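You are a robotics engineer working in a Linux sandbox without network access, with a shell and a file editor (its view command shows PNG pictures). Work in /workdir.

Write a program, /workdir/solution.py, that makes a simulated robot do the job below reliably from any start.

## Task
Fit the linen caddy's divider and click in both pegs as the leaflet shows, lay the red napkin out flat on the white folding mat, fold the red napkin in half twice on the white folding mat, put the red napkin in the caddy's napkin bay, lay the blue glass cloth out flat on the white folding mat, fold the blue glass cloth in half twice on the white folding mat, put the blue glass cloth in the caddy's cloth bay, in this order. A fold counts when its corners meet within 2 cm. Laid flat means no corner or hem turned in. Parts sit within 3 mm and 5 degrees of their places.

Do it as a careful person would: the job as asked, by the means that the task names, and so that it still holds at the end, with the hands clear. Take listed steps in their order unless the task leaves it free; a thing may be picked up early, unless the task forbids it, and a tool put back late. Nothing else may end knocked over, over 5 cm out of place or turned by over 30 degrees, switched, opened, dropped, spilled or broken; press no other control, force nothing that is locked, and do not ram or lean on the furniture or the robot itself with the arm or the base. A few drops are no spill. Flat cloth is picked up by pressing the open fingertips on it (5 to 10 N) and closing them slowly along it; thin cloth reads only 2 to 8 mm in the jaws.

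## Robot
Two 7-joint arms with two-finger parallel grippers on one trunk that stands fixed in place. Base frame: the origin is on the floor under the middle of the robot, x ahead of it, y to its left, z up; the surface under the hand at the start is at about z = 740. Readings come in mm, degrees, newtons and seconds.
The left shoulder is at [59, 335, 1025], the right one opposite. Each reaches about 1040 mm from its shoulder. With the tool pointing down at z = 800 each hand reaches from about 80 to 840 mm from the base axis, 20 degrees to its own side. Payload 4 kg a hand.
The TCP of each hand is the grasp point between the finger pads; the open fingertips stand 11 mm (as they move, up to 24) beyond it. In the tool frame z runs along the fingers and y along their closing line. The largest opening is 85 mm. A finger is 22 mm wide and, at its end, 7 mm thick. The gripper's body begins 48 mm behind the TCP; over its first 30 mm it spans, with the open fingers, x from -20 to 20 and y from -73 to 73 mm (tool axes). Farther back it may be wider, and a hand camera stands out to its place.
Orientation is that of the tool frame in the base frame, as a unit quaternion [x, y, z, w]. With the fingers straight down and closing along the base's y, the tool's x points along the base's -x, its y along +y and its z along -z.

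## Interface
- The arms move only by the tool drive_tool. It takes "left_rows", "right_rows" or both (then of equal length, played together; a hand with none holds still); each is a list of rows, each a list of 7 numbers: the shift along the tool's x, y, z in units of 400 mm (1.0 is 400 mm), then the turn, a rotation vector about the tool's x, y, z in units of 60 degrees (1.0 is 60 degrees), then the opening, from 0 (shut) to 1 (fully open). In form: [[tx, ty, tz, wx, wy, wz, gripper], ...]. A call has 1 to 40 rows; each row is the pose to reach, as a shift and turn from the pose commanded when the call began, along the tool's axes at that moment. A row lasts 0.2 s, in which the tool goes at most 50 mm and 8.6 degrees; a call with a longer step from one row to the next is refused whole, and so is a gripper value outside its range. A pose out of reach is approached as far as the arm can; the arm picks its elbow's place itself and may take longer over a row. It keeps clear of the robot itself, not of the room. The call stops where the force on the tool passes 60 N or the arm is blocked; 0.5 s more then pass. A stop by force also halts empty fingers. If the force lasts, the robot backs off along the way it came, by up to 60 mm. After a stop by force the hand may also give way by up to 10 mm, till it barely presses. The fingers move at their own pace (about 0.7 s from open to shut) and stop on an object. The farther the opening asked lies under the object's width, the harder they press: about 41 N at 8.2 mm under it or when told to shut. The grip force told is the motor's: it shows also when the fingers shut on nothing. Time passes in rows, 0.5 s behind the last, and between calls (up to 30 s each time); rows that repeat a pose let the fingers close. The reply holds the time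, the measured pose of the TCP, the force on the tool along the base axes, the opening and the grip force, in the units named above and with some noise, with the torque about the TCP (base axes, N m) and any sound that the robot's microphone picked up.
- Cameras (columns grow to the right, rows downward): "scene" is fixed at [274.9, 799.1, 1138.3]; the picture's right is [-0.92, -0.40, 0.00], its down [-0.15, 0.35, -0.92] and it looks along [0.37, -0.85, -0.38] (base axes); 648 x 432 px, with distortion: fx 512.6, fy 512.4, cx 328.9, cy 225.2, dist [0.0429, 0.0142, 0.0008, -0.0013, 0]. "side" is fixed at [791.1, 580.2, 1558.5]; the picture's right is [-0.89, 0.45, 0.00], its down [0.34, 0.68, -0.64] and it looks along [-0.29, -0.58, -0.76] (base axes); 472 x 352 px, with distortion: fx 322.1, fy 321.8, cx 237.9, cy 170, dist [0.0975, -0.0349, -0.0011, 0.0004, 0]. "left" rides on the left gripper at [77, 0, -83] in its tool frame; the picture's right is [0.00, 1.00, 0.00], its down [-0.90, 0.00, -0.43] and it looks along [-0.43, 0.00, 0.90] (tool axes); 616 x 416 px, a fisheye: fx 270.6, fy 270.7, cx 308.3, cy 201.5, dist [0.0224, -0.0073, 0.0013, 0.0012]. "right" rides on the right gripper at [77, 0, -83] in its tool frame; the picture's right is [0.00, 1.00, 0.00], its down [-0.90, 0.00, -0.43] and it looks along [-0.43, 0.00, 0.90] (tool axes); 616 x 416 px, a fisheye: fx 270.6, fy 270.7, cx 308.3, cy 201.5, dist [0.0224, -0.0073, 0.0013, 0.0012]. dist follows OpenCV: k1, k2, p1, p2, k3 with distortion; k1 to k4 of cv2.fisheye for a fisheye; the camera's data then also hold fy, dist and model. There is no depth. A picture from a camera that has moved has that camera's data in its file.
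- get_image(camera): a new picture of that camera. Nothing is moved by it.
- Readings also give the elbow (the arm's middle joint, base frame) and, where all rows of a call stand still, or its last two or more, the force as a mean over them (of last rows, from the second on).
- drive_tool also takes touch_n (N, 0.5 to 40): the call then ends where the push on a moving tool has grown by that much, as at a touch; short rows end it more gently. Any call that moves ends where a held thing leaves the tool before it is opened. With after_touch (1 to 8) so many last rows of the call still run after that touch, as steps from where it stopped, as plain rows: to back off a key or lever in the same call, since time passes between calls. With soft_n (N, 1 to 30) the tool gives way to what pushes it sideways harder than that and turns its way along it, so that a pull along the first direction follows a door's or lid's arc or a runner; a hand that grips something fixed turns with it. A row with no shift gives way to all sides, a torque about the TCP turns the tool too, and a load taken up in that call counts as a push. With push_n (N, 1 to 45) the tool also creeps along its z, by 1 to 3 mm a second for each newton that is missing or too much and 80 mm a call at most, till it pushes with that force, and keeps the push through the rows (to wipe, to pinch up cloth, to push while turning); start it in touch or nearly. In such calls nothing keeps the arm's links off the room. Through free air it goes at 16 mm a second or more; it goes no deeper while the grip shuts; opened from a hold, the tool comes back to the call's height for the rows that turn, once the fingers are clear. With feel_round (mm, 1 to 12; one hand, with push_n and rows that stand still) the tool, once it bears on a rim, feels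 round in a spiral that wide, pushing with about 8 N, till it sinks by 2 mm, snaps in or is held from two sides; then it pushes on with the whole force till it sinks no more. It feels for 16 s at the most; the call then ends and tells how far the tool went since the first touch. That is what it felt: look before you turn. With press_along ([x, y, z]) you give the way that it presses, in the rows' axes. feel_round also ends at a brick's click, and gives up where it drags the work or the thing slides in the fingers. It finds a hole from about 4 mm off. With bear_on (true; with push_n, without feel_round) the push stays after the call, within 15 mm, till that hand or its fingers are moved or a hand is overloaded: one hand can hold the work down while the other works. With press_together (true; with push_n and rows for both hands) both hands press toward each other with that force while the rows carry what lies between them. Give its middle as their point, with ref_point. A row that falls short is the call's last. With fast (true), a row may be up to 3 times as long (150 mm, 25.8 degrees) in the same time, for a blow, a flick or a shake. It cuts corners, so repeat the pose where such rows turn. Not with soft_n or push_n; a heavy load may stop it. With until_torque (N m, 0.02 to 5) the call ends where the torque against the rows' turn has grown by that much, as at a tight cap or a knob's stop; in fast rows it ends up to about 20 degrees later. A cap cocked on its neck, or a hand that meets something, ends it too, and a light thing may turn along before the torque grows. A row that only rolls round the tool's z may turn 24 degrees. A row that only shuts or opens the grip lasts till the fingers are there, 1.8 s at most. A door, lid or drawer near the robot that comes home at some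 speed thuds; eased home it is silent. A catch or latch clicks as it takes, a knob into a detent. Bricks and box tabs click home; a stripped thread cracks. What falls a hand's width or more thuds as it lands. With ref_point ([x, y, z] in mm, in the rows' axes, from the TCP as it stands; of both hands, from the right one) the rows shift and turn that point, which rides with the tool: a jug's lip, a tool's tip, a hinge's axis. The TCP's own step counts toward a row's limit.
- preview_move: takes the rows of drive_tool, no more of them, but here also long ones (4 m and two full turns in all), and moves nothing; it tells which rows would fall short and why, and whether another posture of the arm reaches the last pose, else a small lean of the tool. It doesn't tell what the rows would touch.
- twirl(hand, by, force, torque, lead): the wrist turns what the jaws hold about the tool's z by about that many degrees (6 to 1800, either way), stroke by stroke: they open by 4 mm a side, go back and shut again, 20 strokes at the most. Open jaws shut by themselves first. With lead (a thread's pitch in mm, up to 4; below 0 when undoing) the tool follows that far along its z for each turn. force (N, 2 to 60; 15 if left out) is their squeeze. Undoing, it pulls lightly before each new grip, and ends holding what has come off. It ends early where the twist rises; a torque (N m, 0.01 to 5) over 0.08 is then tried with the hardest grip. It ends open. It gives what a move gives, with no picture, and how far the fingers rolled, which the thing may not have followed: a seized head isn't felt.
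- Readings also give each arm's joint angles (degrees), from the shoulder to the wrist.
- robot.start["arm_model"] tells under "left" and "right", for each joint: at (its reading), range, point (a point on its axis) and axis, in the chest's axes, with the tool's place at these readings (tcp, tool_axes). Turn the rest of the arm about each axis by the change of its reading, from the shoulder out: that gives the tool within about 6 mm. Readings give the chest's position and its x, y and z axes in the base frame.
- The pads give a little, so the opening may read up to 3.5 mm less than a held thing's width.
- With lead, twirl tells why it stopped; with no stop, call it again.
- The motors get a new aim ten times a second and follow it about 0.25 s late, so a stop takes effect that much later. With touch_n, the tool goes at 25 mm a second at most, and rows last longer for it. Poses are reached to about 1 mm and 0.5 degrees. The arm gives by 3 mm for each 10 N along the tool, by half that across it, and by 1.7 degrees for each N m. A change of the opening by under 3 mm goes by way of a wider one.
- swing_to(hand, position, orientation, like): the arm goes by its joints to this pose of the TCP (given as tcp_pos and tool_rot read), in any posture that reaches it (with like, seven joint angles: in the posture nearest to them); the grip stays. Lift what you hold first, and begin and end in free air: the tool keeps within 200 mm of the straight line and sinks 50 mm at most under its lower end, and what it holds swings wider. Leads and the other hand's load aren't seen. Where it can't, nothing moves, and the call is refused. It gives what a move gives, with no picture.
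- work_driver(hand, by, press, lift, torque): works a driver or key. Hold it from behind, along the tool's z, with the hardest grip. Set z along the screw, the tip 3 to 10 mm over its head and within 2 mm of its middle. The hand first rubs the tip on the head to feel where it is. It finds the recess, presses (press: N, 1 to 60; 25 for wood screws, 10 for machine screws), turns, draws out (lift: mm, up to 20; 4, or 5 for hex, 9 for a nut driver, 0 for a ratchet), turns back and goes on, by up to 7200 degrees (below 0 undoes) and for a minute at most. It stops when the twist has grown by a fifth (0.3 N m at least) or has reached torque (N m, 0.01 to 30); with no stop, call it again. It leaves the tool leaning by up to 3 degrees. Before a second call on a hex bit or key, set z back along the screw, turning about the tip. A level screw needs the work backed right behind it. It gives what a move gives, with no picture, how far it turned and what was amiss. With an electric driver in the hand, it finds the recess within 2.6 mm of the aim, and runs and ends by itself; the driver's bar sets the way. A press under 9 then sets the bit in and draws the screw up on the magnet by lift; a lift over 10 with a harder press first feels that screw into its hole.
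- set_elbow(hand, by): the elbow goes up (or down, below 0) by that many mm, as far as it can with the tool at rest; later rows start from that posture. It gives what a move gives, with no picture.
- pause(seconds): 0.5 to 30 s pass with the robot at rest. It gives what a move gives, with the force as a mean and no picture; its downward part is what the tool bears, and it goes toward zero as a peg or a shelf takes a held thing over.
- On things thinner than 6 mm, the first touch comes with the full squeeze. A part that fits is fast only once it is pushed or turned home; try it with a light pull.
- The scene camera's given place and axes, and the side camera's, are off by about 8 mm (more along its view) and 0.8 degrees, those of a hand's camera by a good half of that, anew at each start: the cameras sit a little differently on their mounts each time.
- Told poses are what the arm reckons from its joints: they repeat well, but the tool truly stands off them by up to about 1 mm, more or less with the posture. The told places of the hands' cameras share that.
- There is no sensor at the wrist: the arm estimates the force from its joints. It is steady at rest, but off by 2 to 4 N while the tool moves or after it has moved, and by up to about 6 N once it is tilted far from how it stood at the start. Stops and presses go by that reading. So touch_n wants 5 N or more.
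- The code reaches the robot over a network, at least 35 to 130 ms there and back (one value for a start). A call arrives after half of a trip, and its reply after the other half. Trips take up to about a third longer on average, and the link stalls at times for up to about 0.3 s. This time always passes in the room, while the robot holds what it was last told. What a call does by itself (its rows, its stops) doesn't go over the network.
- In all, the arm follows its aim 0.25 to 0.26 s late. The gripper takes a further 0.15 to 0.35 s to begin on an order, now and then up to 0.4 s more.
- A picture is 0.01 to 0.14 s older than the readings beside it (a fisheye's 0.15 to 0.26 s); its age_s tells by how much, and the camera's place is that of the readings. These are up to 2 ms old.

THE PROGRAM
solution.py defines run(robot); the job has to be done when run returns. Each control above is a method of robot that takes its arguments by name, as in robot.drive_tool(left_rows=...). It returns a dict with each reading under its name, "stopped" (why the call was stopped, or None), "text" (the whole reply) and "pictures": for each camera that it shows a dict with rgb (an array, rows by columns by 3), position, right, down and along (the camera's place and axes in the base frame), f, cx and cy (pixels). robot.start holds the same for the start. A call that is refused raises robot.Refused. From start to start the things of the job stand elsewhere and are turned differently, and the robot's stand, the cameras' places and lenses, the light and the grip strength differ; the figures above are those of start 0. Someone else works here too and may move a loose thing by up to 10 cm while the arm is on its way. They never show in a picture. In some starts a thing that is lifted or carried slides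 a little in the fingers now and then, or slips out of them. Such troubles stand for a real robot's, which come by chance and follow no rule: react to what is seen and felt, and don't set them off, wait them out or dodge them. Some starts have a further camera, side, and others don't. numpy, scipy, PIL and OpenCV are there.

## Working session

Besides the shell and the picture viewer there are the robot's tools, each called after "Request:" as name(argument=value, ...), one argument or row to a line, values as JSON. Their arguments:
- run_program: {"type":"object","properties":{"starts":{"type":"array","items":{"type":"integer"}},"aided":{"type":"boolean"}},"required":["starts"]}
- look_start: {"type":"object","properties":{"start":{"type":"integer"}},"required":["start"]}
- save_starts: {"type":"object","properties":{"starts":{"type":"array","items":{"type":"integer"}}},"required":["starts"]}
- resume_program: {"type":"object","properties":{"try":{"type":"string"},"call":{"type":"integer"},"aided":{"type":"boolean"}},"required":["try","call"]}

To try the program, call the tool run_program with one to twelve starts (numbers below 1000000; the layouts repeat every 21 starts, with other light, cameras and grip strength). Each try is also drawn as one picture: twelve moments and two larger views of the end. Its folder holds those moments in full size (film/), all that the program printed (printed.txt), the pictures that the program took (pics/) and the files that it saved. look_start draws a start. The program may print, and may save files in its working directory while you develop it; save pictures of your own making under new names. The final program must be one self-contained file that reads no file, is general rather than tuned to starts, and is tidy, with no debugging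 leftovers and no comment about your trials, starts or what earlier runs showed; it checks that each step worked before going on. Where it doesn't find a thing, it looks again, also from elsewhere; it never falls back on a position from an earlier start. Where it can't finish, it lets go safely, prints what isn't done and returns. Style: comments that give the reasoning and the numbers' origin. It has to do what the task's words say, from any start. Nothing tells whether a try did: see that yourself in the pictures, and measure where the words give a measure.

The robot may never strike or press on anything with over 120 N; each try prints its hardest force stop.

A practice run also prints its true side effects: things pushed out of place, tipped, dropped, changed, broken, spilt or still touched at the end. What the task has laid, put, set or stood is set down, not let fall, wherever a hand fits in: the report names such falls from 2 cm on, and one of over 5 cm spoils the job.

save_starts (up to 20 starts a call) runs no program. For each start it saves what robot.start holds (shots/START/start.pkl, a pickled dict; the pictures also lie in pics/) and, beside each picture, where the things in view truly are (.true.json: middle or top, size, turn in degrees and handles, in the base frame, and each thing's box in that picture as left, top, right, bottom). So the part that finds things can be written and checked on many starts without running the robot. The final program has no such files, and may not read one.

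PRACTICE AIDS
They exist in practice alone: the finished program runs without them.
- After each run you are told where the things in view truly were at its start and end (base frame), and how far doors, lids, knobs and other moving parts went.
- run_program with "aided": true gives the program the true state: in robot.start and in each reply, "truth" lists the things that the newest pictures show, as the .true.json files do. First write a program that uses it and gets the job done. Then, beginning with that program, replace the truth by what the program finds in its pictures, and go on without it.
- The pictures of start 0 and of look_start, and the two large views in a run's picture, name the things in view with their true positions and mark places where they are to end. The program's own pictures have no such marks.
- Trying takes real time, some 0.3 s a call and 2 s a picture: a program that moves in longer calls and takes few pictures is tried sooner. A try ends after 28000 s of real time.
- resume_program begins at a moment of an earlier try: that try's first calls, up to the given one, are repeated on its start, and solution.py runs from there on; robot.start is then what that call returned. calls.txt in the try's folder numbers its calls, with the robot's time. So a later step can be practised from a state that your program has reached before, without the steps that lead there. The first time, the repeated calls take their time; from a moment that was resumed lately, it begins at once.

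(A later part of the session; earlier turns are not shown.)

```bash
cd /workdir; ls; wc -l src/*.py dev/devhead.py dev/lib.py
```

```text
__pycache__
dev
log.txt
pics
runs
shots
solution.py
src
src_v1
src_v2
src_v3
src_v4
src_v5
src_v6
src_v7
start0
view
   118 src/10_geometry.py
   366 src/20_motion.py
   168 src/30_eyes.py
   183 src/40_find.py
    84 src/50_bench.py
   193 src/60_parts.py
   104 src/70_outline.py
   265 src/75_hands.py
   250 src/80_cloth.py
   170 src/85_fold.py
   166 dev/devhead.py
  2067 dev/lib.py
  4134 total
```

```bash
cd /workdir; cat src/10_geometry.py src/20_motion.py
```

```text
import collections
import itertools

import numpy as np
import cv2
from scipy import ndimage, optimize
from scipy.spatial.transform import Rotation

HANDS = ('left', 'right')
UP = np.array([0.0, 0.0, 1.0])


# ---------------------------------------------------------------- geometry

def unit(v):
    v = np.asarray(v, float)
    return v / (np.linalg.norm(v, axis=-1, keepdims=True) + 1e-12)


def heading(degrees):
    """Level unit vector; 0 is straight ahead, 90 is the robot's left."""
    return np.array([np.cos(np.radians(degrees)), np.sin(np.radians(degrees)), 0.0])


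def bearing(v):
    return float(np.degrees(np.arctan2(v[1], v[0])))


def wrap(degrees, period=360.0):
    return (degrees + period / 2) % period - period / 2


def at(point, z):
    return np.array([point[0], point[1], z], float)


def grid(*values):
    return np.stack(np.meshgrid(*values, indexing='ij'), -1).reshape(-1, len(values)).astype(float)


def length(v):
    return np.linalg.norm(v, axis=-1)


def angle(a, b):
    return np.degrees(np.arccos(np.clip((unit(a) * unit(b)).sum(-1), -1, 1)))


def turn(axis, degrees):
    cross, radians = np.cross(np.eye(3), unit(axis)), np.radians(degrees)[..., None, None]
    return np.eye(3) + np.sin(radians) * cross + (1 - np.cos(radians)) * (cross @ cross)


def tool(yaw, lean=0.0):
    """Tool axes with the fingers down and the camera on the side `yaw`.

    `lean` swings the fingertips toward that side. It turns about the closing line, so both
    fingertips stay at one height."""
    return turn(UP, yaw) @ turn([0, 1, 0], -lean) @ np.diag([1.0, -1.0, -1.0])


def leaning(yaw, lean):
    """Like tool(), with the fingertips swung along a level vector whose length is in degrees."""
    return Rotation.from_rotvec(np.radians(np.cross(lean, UP))).as_matrix() @ tool(yaw)


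def yaw_and_lean(axes):
    """The inverse of leaning()."""
    level = at(axes[:, 2], 0)
    lean = unit(level) * np.degrees(np.arctan2(np.linalg.norm(level), -axes[2, 2]))
    return bearing(Rotation.from_rotvec(np.radians(np.cross(UP, lean))).apply(axes[:, 0])), lean


def project(cam, points):
    """Pixels at which a camera shows points of the base frame."""
    d = np.asarray(points, float) - cam['position']
    x, y, z = d @ cam['right'], d @ cam['down'], d @ cam['along']
    k = cam['dist']
    if cam['model'] == 'fisheye':
        r = np.hypot(x, y) + 1e-9
        t = np.arctan2(r, z)
        t2 = t * t
        s = t * (1 + t2 * (k[0] + t2 * (k[1] + t2 * (k[2] + t2 * k[3])))) / r
        u, v = x * s, y * s
    else:
        z = np.maximum(z, 1e-3)
        x, y = np.clip(x / z, -2, 2), np.clip(y / z, -2, 2)
        r2 = x * x + y * y
        s = 1 + r2 * (k[0] + r2 * (k[1] + r2 * k[4]))
        u = x * s + 2 * k[2] * x * y + k[3] * (r2 + 2 * x * x)
        v = y * s + k[2] * (r2 + 2 * y * y) + 2 * k[3] * x * y
    return np.stack([cam['f'] * u + cam['cx'], cam['fy'] * v + cam['cy']], -1)


def rays(cam, pixels):
    """Unit directions in the base frame along which pixels look."""
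    pixels = np.asarray(pixels, float)
    flat = pixels.reshape(-1, 2)
    x, y = (flat[:, 0] - cam['cx']) / cam['f'], (flat[:, 1] - cam['cy']) / cam['fy']
    k = cam['dist']
    if cam['model'] == 'fisheye':
        r = np.hypot(x, y) + 1e-12
        t = r
        for _ in range(6):
            t2 = t * t
            t = r / (1 + t2 * (k[0] + t2 * (k[1] + t2 * (k[2] + t2 * k[3]))))
        d = np.stack([np.sin(t) * x / r, np.sin(t) * y / r, np.cos(t)], -1)
    else:
        q = cv2.undistortPoints(np.stack([x, y], -1)[:, None], np.eye(3), np.array(k, float))[:, 0]
        d = unit(np.c_[q, np.ones(len(q))])
    return (d @ np.array([cam['right'], cam['down'], cam['along']])).reshape(*pixels.shape[:-1], 3)


def on_level(cam, pixels, z):
    """Where pixels meet the level plane at height z."""
    d = rays(cam, pixels)
    return cam['position'] + d * ((z - cam['position'][2]) / np.minimum(d[..., 2], -1e-3))[..., None]


# ---------------------------------------------------------------- arms

TIP = 23.5  # the fingertips' distance beyond the TCP at openings up to 40 mm
CAMERA = np.array([77.0, 0.0, -83.0])  # a hand camera's place in its tool frame


def finger_reach(opening):
    """The same at any opening: each finger swings on a 57 mm link, which leaves 11 mm when wide open."""
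    return TIP - 56.7 + np.sqrt(57 ** 2 - (opening / 2 - 6) ** 2)


class Setback(Exception):
    """A step went wrong; the hands let go, and it is tried again from a new look."""


class Unreached(Setback):
    """An arm can't go the way that was asked."""


def clearance(place, axes, opening, obstacles):
    """The least distance from the hand to obstacles, given as (one end, other end, radius, top)."""
    gap = opening / 2
    sections = [(11, gap, TIP), (11, gap + 7, TIP), (11, gap + 8, 10), (12, gap + 9, 2), (12, gap + 10, -5), (16, gap + 18, -12),
                (18, gap + 22, -20), (19, gap + 27, -33), (20, gap + 32, -48), (20, 0, -48), (38, 45, -78), (38, 0, -78)]
    points = np.array([(a * x, b * y, z) for x, y, z in sections for a in (-1, 1) for b in (-1, 1)]
                      + [CAMERA + (x, y, z) for x in (-14, 14) for y in (-20, 20) for z in (-14, 14)])
    points = points @ np.swapaxes(axes, -1, -2) + place[..., None, :]
    least = np.full(place.shape[:-1], np.inf)
    for one, other, radius, top in obstacles:
        line, offsets = (other - one)[:2], (points - one)[..., :2]
        share = np.clip(offsets @ line / (line @ line + 1e-9), 0, 1)
        beside = length(offsets - share[..., None] * line) - radius
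        least = np.minimum(least, np.maximum(beside, points[..., 2] - top).min(-1))
    return least


class ArmModel:
    """The joint chain of robot.start['arm_model'], used to judge reach and to name postures."""

    def __init__(self, model, chest, chest_axes):
        axes = np.array(chest_axes, float).T
        self.points = np.array(model['point']) @ axes.T + chest
        self.axes = unit(np.array(model['axis']) @ axes.T)
        self.rest = np.array(model['at'], float)
        self.limits = np.array(model['range'], float)
        self.tcp = axes @ model['tcp'] + chest
        self.tool = axes @ np.array(model['tool_axes']).T
        self.shoulder = at(self.points[0], self.points[1][2])
        self.upper = np.linalg.norm(self.points[3] - self.points[1])
        self.fore = np.linalg.norm(self.points[5] - self.points[3])
        self.hand = np.linalg.norm(self.tcp - self.points[5])

    def forward(self, angles):
        """Tool place, tool axes and Jacobian (mm and radians) at these joint angles."""
        rot, shift, points, axes = np.eye(3), np.zeros(3), [], []
        steps = Rotation.from_rotvec(self.axes * np.radians(angles - self.rest)[:, None]).as_matrix()
        for point, axis, step in zip(self.points, self.axes, steps):
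            points.append(rot @ point + shift)
            axes.append(rot @ axis)
            shift = shift + rot @ (point - step @ point)
            rot = rot @ step
        tcp = rot @ self.tcp + shift
        return tcp, rot @ self.tool, np.r_[np.cross(axes, tcp - np.array(points)).T, np.array(axes).T]

    def posture(self, place, axes):
        """Elbow-up joint angles for a pose: the posture with the most room to every joint limit."""
        way = bearing(place - self.hand * axes[:, 2] - self.shoulder)
        angles = np.array([way * self.axes[0][2], 40.0, 0.0, 80.0, 0.0, 50.0, 0.0])
        weight = np.array([1, 1, 1, 300, 300, 300.0])
        for _ in range(60):
            tcp, rot, jacobian = self.forward(angles)
            miss = np.r_[place - tcp, Rotation.from_matrix(axes @ rot.T).as_rotvec()] * weight
            if np.linalg.norm(miss) < 0.5:
                break
            jacobian = jacobian * weight[:, None]
            jacobian[:, 2] = 0  # the upper arm doesn't roll, which keeps the elbow on top
            step = np.degrees(jacobian.T @ np.linalg.solve(jacobian @ jacobian.T + 400 * np.eye(6), miss))
            angles = np.clip(angles + step * min(1, 25 / np.abs(step).max()), *self.limits.T)
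        return angles

    def elbow(self, wrist):
        """Where the elbow is when it stays on top."""
        span, line = length(wrist - self.shoulder)[..., None], unit(wrist - self.shoulder)
        along = np.clip((self.upper ** 2 - self.fore ** 2 + span ** 2) / (2 * span), -self.upper, self.upper)
        return self.shoulder + along * line + np.sqrt(self.upper ** 2 - along ** 2) * unit(UP - line[..., 2:] * line)

    def wrist(self, place, axes):
        """The wrist's place and the angles of its three joints, the first of them without its sign."""
        wrist = place - self.hand * axes[..., 2]
        forearm = wrist - self.elbow(wrist)
        hinge = np.cross(axes[..., 2], forearm)
        return (wrist, angle(hinge, np.cross(wrist - self.shoulder, UP)), angle(forearm, axes[..., 2]),
                np.degrees(np.arctan2((hinge * axes[..., 0]).sum(-1), (hinge * axes[..., 1]).sum(-1))))

    def slack(self, place, axes):
        """How comfortably poses are reached, in mm (a degree counts as 3 mm); below 0 they aren't."""
        wrist, twist, bend, roll = self.wrist(place, axes)
        span, trunk = length(wrist - self.shoulder), np.hypot(wrist[..., 0], np.maximum(wrist[..., 2] - self.shoulder[2], 0))
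        ahead = ((self.elbow(wrist) - self.shoulder) * unit((wrist - self.shoulder) * [1, 1, 0])).sum(-1)
        # The elbow's limit of 145 degrees leaves a span of 245 mm, an upright upper arm and a straight
        # wrist are singular, and the two roll joints end at 175 degrees.
        return np.minimum.reduce([self.upper + self.fore - 10 - span, span - 265, trunk - 200, ahead - 50, 3 * (112 - bend),
                                  3 * (bend - 20), 3 * (160 - np.abs(roll)), 3 * (120 - twist)])

    def balls(self, place, axes):
        """The arm at a pose as balls (x, y, z, radius): fingers, knuckles, camera, hand and links."""
        hand = np.array([(0, 20, 10, 14), (0, -20, 10, 14), (0, 32, -35, 22), (0, -32, -35, 22), (*CAMERA, 25)]
                        + [(0, 0, -z, 45) for z in range(100, 311, 70)], float)
        hand[:, :3] = hand[:, :3] @ axes.T + place
        elbow = self.elbow(hand[-1, :3])
        links = np.r_[np.linspace(hand[-1, :3], elbow, 6), np.linspace(elbow, self.shoulder, 7)]
        return np.r_[hand, np.insert(links, 3, 48, axis=1)]

    def outward(self, place):
        return unit(at(np.asarray(place) - self.shoulder, 0))

    def unwound(self, yaw, place):
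        """A yaw as the last joint has to reach it: its dead zone is with the camera toward the shoulder."""
        way = bearing(self.outward(place))
        return way + wrap(yaw - way)

    def eased(self, points, axes, ahead=0.0):
        """These axes, leaned as little as it takes to bring the spot `ahead` of the TCP to all of the points."""
        leans = np.arange(-48, 49, 4.0)
        turned = turn(np.cross(self.outward(points[-1]), UP), leans) @ axes
        slack = np.min([self.slack(point - ahead * turned[..., 2], turned) for point in points], 0)
        return turned[np.argmax(np.minimum(slack, 5) - 0.2 * np.abs(leans))]

    def easy(self, point, yaw, ahead=0.0, liked=0.0):
        """The pose nearest to upright that brings the spot `ahead` of the TCP to a point with room to spare."""
        def pose(lean):
            axes = leaning(yaw, lean * self.outward(point))
            return point - ahead * axes[:, 2], axes
        return pose(max(np.arange(-45, 66, 3.0), key=lambda a: min(self.slack(*pose(a)), 25) - 0.1 * abs(a - liked)))


class Robot:
    """The robot's controls in terms of poses in the base frame; openings are in mm."""

    FULL = 85.0

    def __init__(self, robot):
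        self.api = robot
        self.state = dict(robot.start)
        chest = np.array(self.state['chest position'], float)
        self.arm = {h: ArmModel(self.state['arm_model'][h], chest, self.state['chest axes']) for h in HANDS}
        self.asked = {h: min(self.FULL, self.opening(h)) for h in HANDS}
        self.empty = {h: 0.0 for h in HANDS}  # what the jaws read when shut on nothing

    def place(self, hand):
        return np.array(self.state[hand + '_tcp_pos'], float)

    def axes(self, hand):
        return Rotation.from_quat(self.state[hand + '_tool_rot']).as_matrix()

    def opening(self, hand):
        return float(self.state[hand + '_opening'])

    def force(self, hand):
        return np.array(self.state[hand + '_contact_force'], float)

    def tips(self, hand):
        return self.place(hand) + TIP * self.axes(hand)[:, 2]

    def holding(self, hand, least=0.45):
        """Cloth that is about to slide out adds 0.7 mm to what empty jaws read, a whole layer 1.5 mm."""
        return self.asked[hand] == 0 and self.opening(hand) > self.empty[hand] + least

    def gap(self, left, right):
        """The room between the two arms at these poses."""
        a, b = self.arm['left'].balls(*left[:2]), self.arm['right'].balls(*right[:2])
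        return (length(a[:, None, :3] - b[:, :3]) - a[:, 3:] - b[:, 3]).min()

    def note(self, reply):
        self.state.update(reply)
        return reply

    def pause(self, seconds):
        return self.note(self.api.pause(seconds=seconds))

    def raise_elbows(self, hands):
        """Turns of the tool swing the elbow out, and then the wrist runs into its limits. True if one had to rise."""
        sunk = {h: self.arm[h].elbow(self.place(h) - self.arm[h].hand * self.axes(h)[:, 2])[2] - self.state[h + '_elbow'][2] for h in hands}
        for hand in hands:
            if sunk[hand] > 20:
                t0 = self.state['time_s']  #DEV
                self.note(self.api.set_elbow(hand=hand, by=float(sunk[hand])))
                print('   elbow', hand, round(sunk[hand]), 'dt %.1f' % (self.state['time_s'] - t0), np.round(self.state[hand + '_joint angles']).astype(int).tolist())  #DEV
        return max(sunk.values()) > 20

    def picture(self, camera):
        return self.note(self.api.get_image(camera=camera))['pictures'][camera]

    def rows(self, paths):
        """drive_tool's rows for lists of (place, axes, opening), for one hand or both together."""
        rows = {}
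        for hand, path in paths.items():
            place, axes = self.place(hand), self.axes(hand)
            rows[hand + '_rows'] = [[*(axes.T @ (p - place) / 400).tolist(),
                                     *(np.degrees(Rotation.from_matrix(axes.T @ r).as_rotvec()) / 60).tolist(),
                                     float(np.clip((width or 0) / self.FULL, 0, 1))] for p, r, width in path]
        return rows

    def reaches(self, paths):
        """Whether the robot itself finds that these poses can be passed in turn."""
        reply = self.api.preview_move(**self.rows(paths))
        if 'every row is in reach' not in reply['text']: print('  PREVIEW', reply['text'][:260].replace('\n', ' | '))  #DEV
        return 'every row is in reach' in reply['text']

    def drive(self, paths, **options):
        reply = self.note(self.api.drive_tool(**self.rows(paths), **options))
        self.asked.update({hand: path[-1][2] for hand, path in paths.items()})
        reply['short'] = any('out of reach' in key for key in reply)
        if reply['short']: print('SHORT', [(k, v) for k, v in reply.items() if 'out of reach' in k], {h[0]: np.round(reply[h + '_joint angles']).astype(int).tolist() for h in paths})  #DEV
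        return reply

    @staticmethod
    def between(start, goal, count, arm=None):
        """Rows from one pose to the next. The yaw goes the short way, or as the last joint of `arm` allows."""
        (yaw0, lean0), (yaw1, lean1) = yaw_and_lean(start[1]), yaw_and_lean(goal[1])
        if arm is None or abs(wrap(yaw1 - yaw0)) < 30:
            yaw1 = yaw0 + wrap(yaw1 - yaw0)
        else:
            yaw0, yaw1 = arm.unwound(yaw0, start[0]), arm.unwound(yaw1, goal[0])
        return [(start[0] + (goal[0] - start[0]) * s, leaning(yaw0 + (yaw1 - yaw0) * s, lean0 + (lean1 - lean0) * s),
                 goal[2]) for s in np.arange(1, count + 1) / count]

    @staticmethod
    def longest_row(start, rows, step):
        """The longest of these rows as a share of what a row may be (8.6 degrees, less a margin)."""
        return max(max(np.linalg.norm(b[0] - a[0]) / step, np.degrees(Rotation.from_matrix(a[1].T @ b[1]).magnitude()) / 8.2)
                   for a, b in zip([start] + rows, rows))

    def go(self, ways, step=45.0, rest=0, **options):
        """Move through waypoints (place, axes, opening) on straight lines; None keeps a value.

        Two hands pass their waypoints together. `rest` rows stand still at the end."""
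        now = {h: self.pose(h) for h in ways}
        legs = []
        for leg in zip(*ways.values()):
            now = {h: tuple(old if new is None else new for old, new in zip(now[h], point))
                   for h, point in zip(ways, leg)}
            legs.append(now)
        raised = False
        while True:
            now = first = {h: self.pose(h) for h in ways}
            rows = []
            for index, goals in enumerate(legs):
                count = 1
                while True:
                    part = {h: self.between(now[h], goals[h], count) for h in ways}
                    excess = max(self.longest_row(now[h], part[h], step) for h in ways)
                    if excess <= 1:
                        break
                    count = int(np.ceil(count * excess))
                rows += [(index, {h: part[h][k] for h in ways}) for k in range(count)]
                now = goals
            rows += rows[-1:] * rest
            # A call has 40 rows at most, and a turn vector is unique only below 180 degrees.
            count = next((k for k, (_, row) in enumerate(rows[:40]) if any(
                Rotation.from_matrix(first[h][1].T @ row[h][1]).magnitude() > np.radians(170) for h in ways)), 40)
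            held = [h for h in HANDS if self.holding(h)]
            reply = self.drive({h: [row[h] for _, row in rows[:count]] for h in ways}, **options)
            if 'left the tool' in (reply['stopped'] or ''):
                # Cloth that only brushed the fingers ends a call too, so it is the jaws that tell.
                self.pause(0.7)
                if any(self.asked[h] == 0 and not self.holding(h) for h in held):
                    raise Setback('it slid from the fingers')
                print('  (left the tool, going on)')  #DEV
            elif reply['stopped'] and 'touch_n' not in options:
                raise Setback(reply['stopped'])
            elif reply['short'] and any(length(self.place(h) - legs[-1][h][0]) > 6 for h in ways):
                if raised or not self.raise_elbows(ways):
                    raise Unreached('a pose is out of reach')
                raised = True
            elif count >= len(rows) or reply['stopped'] or reply['short']:
                return reply
            reached = min(range(len(rows[:count])), key=lambda k: sum(
                length(rows[k][1][h][0] - self.place(h)) + 100 * np.linalg.norm(rows[k][1][h][1] - self.axes(h)) for h in ways))
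            legs = legs[rows[min(reached + 1, len(rows) - 1)][0]:]

    def move(self, hand, place=None, axes=None, opening=None, **options):
        place = None if place is None else np.asarray(place, float)
        return self.go({hand: [(place, axes, opening)]}, **options)

    def pose(self, hand):
        return self.place(hand), self.axes(hand), self.asked[hand]

    def route(self, hand, goal, level):
        """Waypoints up to a level, across and down to a goal, leaned as little as the arm's reach demands."""
        arm, start = self.arm[hand], self.pose(hand)
        goal = tuple(old if new is None else new for old, new in zip(start, goal))
        first, last = ((at(place, max(place[2], level)), axes, opening) for place, axes, opening in (start, goal))
        return [(place, arm.eased([place], axes), opening)
                for place, axes, opening in [first] + self.between(first, last, 5, arm)] + [goal]

    def travel(self, goals, rest=0, level=880.0):
        """Take hands to poses (place, axes, opening) over the top of everything on the table."""
        routes = {h: self.route(h, goal, level) for h, goal in goals.items()}
        orders = [[tuple(routes)]] + [[HANDS[:1], HANDS[1:]], [HANDS[1:], HANDS[:1]]] * (len(routes) == 2)

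        def room(order):
            now, least = {h: self.pose(h) for h in HANDS}, 35
            for hands, k in itertools.product(order, range(7)):
                now.update({h: routes[h][k] for h in hands})
                least = min(least, self.gap(now['left'], now['right']))
            return least

        try:
            if any(self.wound(h) for h in routes):
                raise Unreached('an arm is wound up')
            for hands in max(orders, key=room):
                self.go({h: routes[h] for h in hands}, rest=rest)
            return
        except Setback as trouble:
            print('travel:', trouble)  #DEV
            if not isinstance(trouble, Unreached):
                raise
        # The straight way leads past a joint's end or the other arm, so each arm goes by its joints.
        for hand, route in routes.items():
            if self.place(hand)[2] < level:
                self.drive({hand: [(self.place(hand) + rise * UP, *self.pose(hand)[1:]) for rise in (40, 80, 120)]})
        for hand, route in routes.items():
            if not self.swing(hand, at(route[-2][0], max(route[-2][0][2], level + 60)), route[-2][1]):
                raise Setback('the %s arm finds no way' % hand)
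        self.go({h: route[-1:] for h, route in routes.items()}, rest=rest)

    def wound(self, hand):
        """Whether the shoulder or the wrist has flipped over, which leaves their joints little room."""
        return np.abs(self.state[hand + '_joint angles'])[[0, 2, 4]].max() > 125

    def parked(self, hand):
        """A pose out to the hand's own side, clear of everything that the other arm does."""
        side = 1 if hand == 'left' else -1
        return np.array([470.0, side * 530, 960]), tool(side * 20, 10), None

    def viewing(self, hand, target, height, yaws=None, back=0.0):
        """A pose whose camera looks at a target from `height`, from as little behind it as the arm allows."""
        arm = self.arm[hand]
        way = bearing(arm.outward(target))
        options = []
        for yaw in way + np.arange(-90, 91, 30) if yaws is None else yaws:
            for behind in back + np.arange(0, 1.1 * height, 20):
                # At a lean of 17 degrees, straight down lies in the middle of the picture's free part.
                axes = tool(yaw, 17 + np.degrees(np.arctan2(behind, height)))
                place = target + height * UP - behind * heading(yaw) - axes @ CAMERA
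                options.append((min(arm.slack(place, axes), 20) - 0.05 * behind - 0.02 * abs(wrap(yaw - way)), place, axes))
        return (*max(options, key=lambda option: option[0])[1:], self.FULL)

    def push(self, hand, force, **options):
        """Push straight down from where the hand is."""
        return self.drive({hand: [self.pose(hand)] * 3}, push_n=force,
                          press_along=(self.axes(hand).T @ -UP).tolist(), **options)

    def swing(self, hand, place, axes):
        """Go by the joints into the elbow-up posture; False if the robot finds no way."""
        try:
            self.note(self.api.swing_to(hand=hand, position=[float(v) for v in place],
                                        orientation=Rotation.from_matrix(axes).as_quat().tolist(),
                                        like=self.arm[hand].posture(np.asarray(place, float), axes).tolist()))
        except self.api.Refused as e:
            print('swing refused', e)  #DEV
            return False
        return True
```

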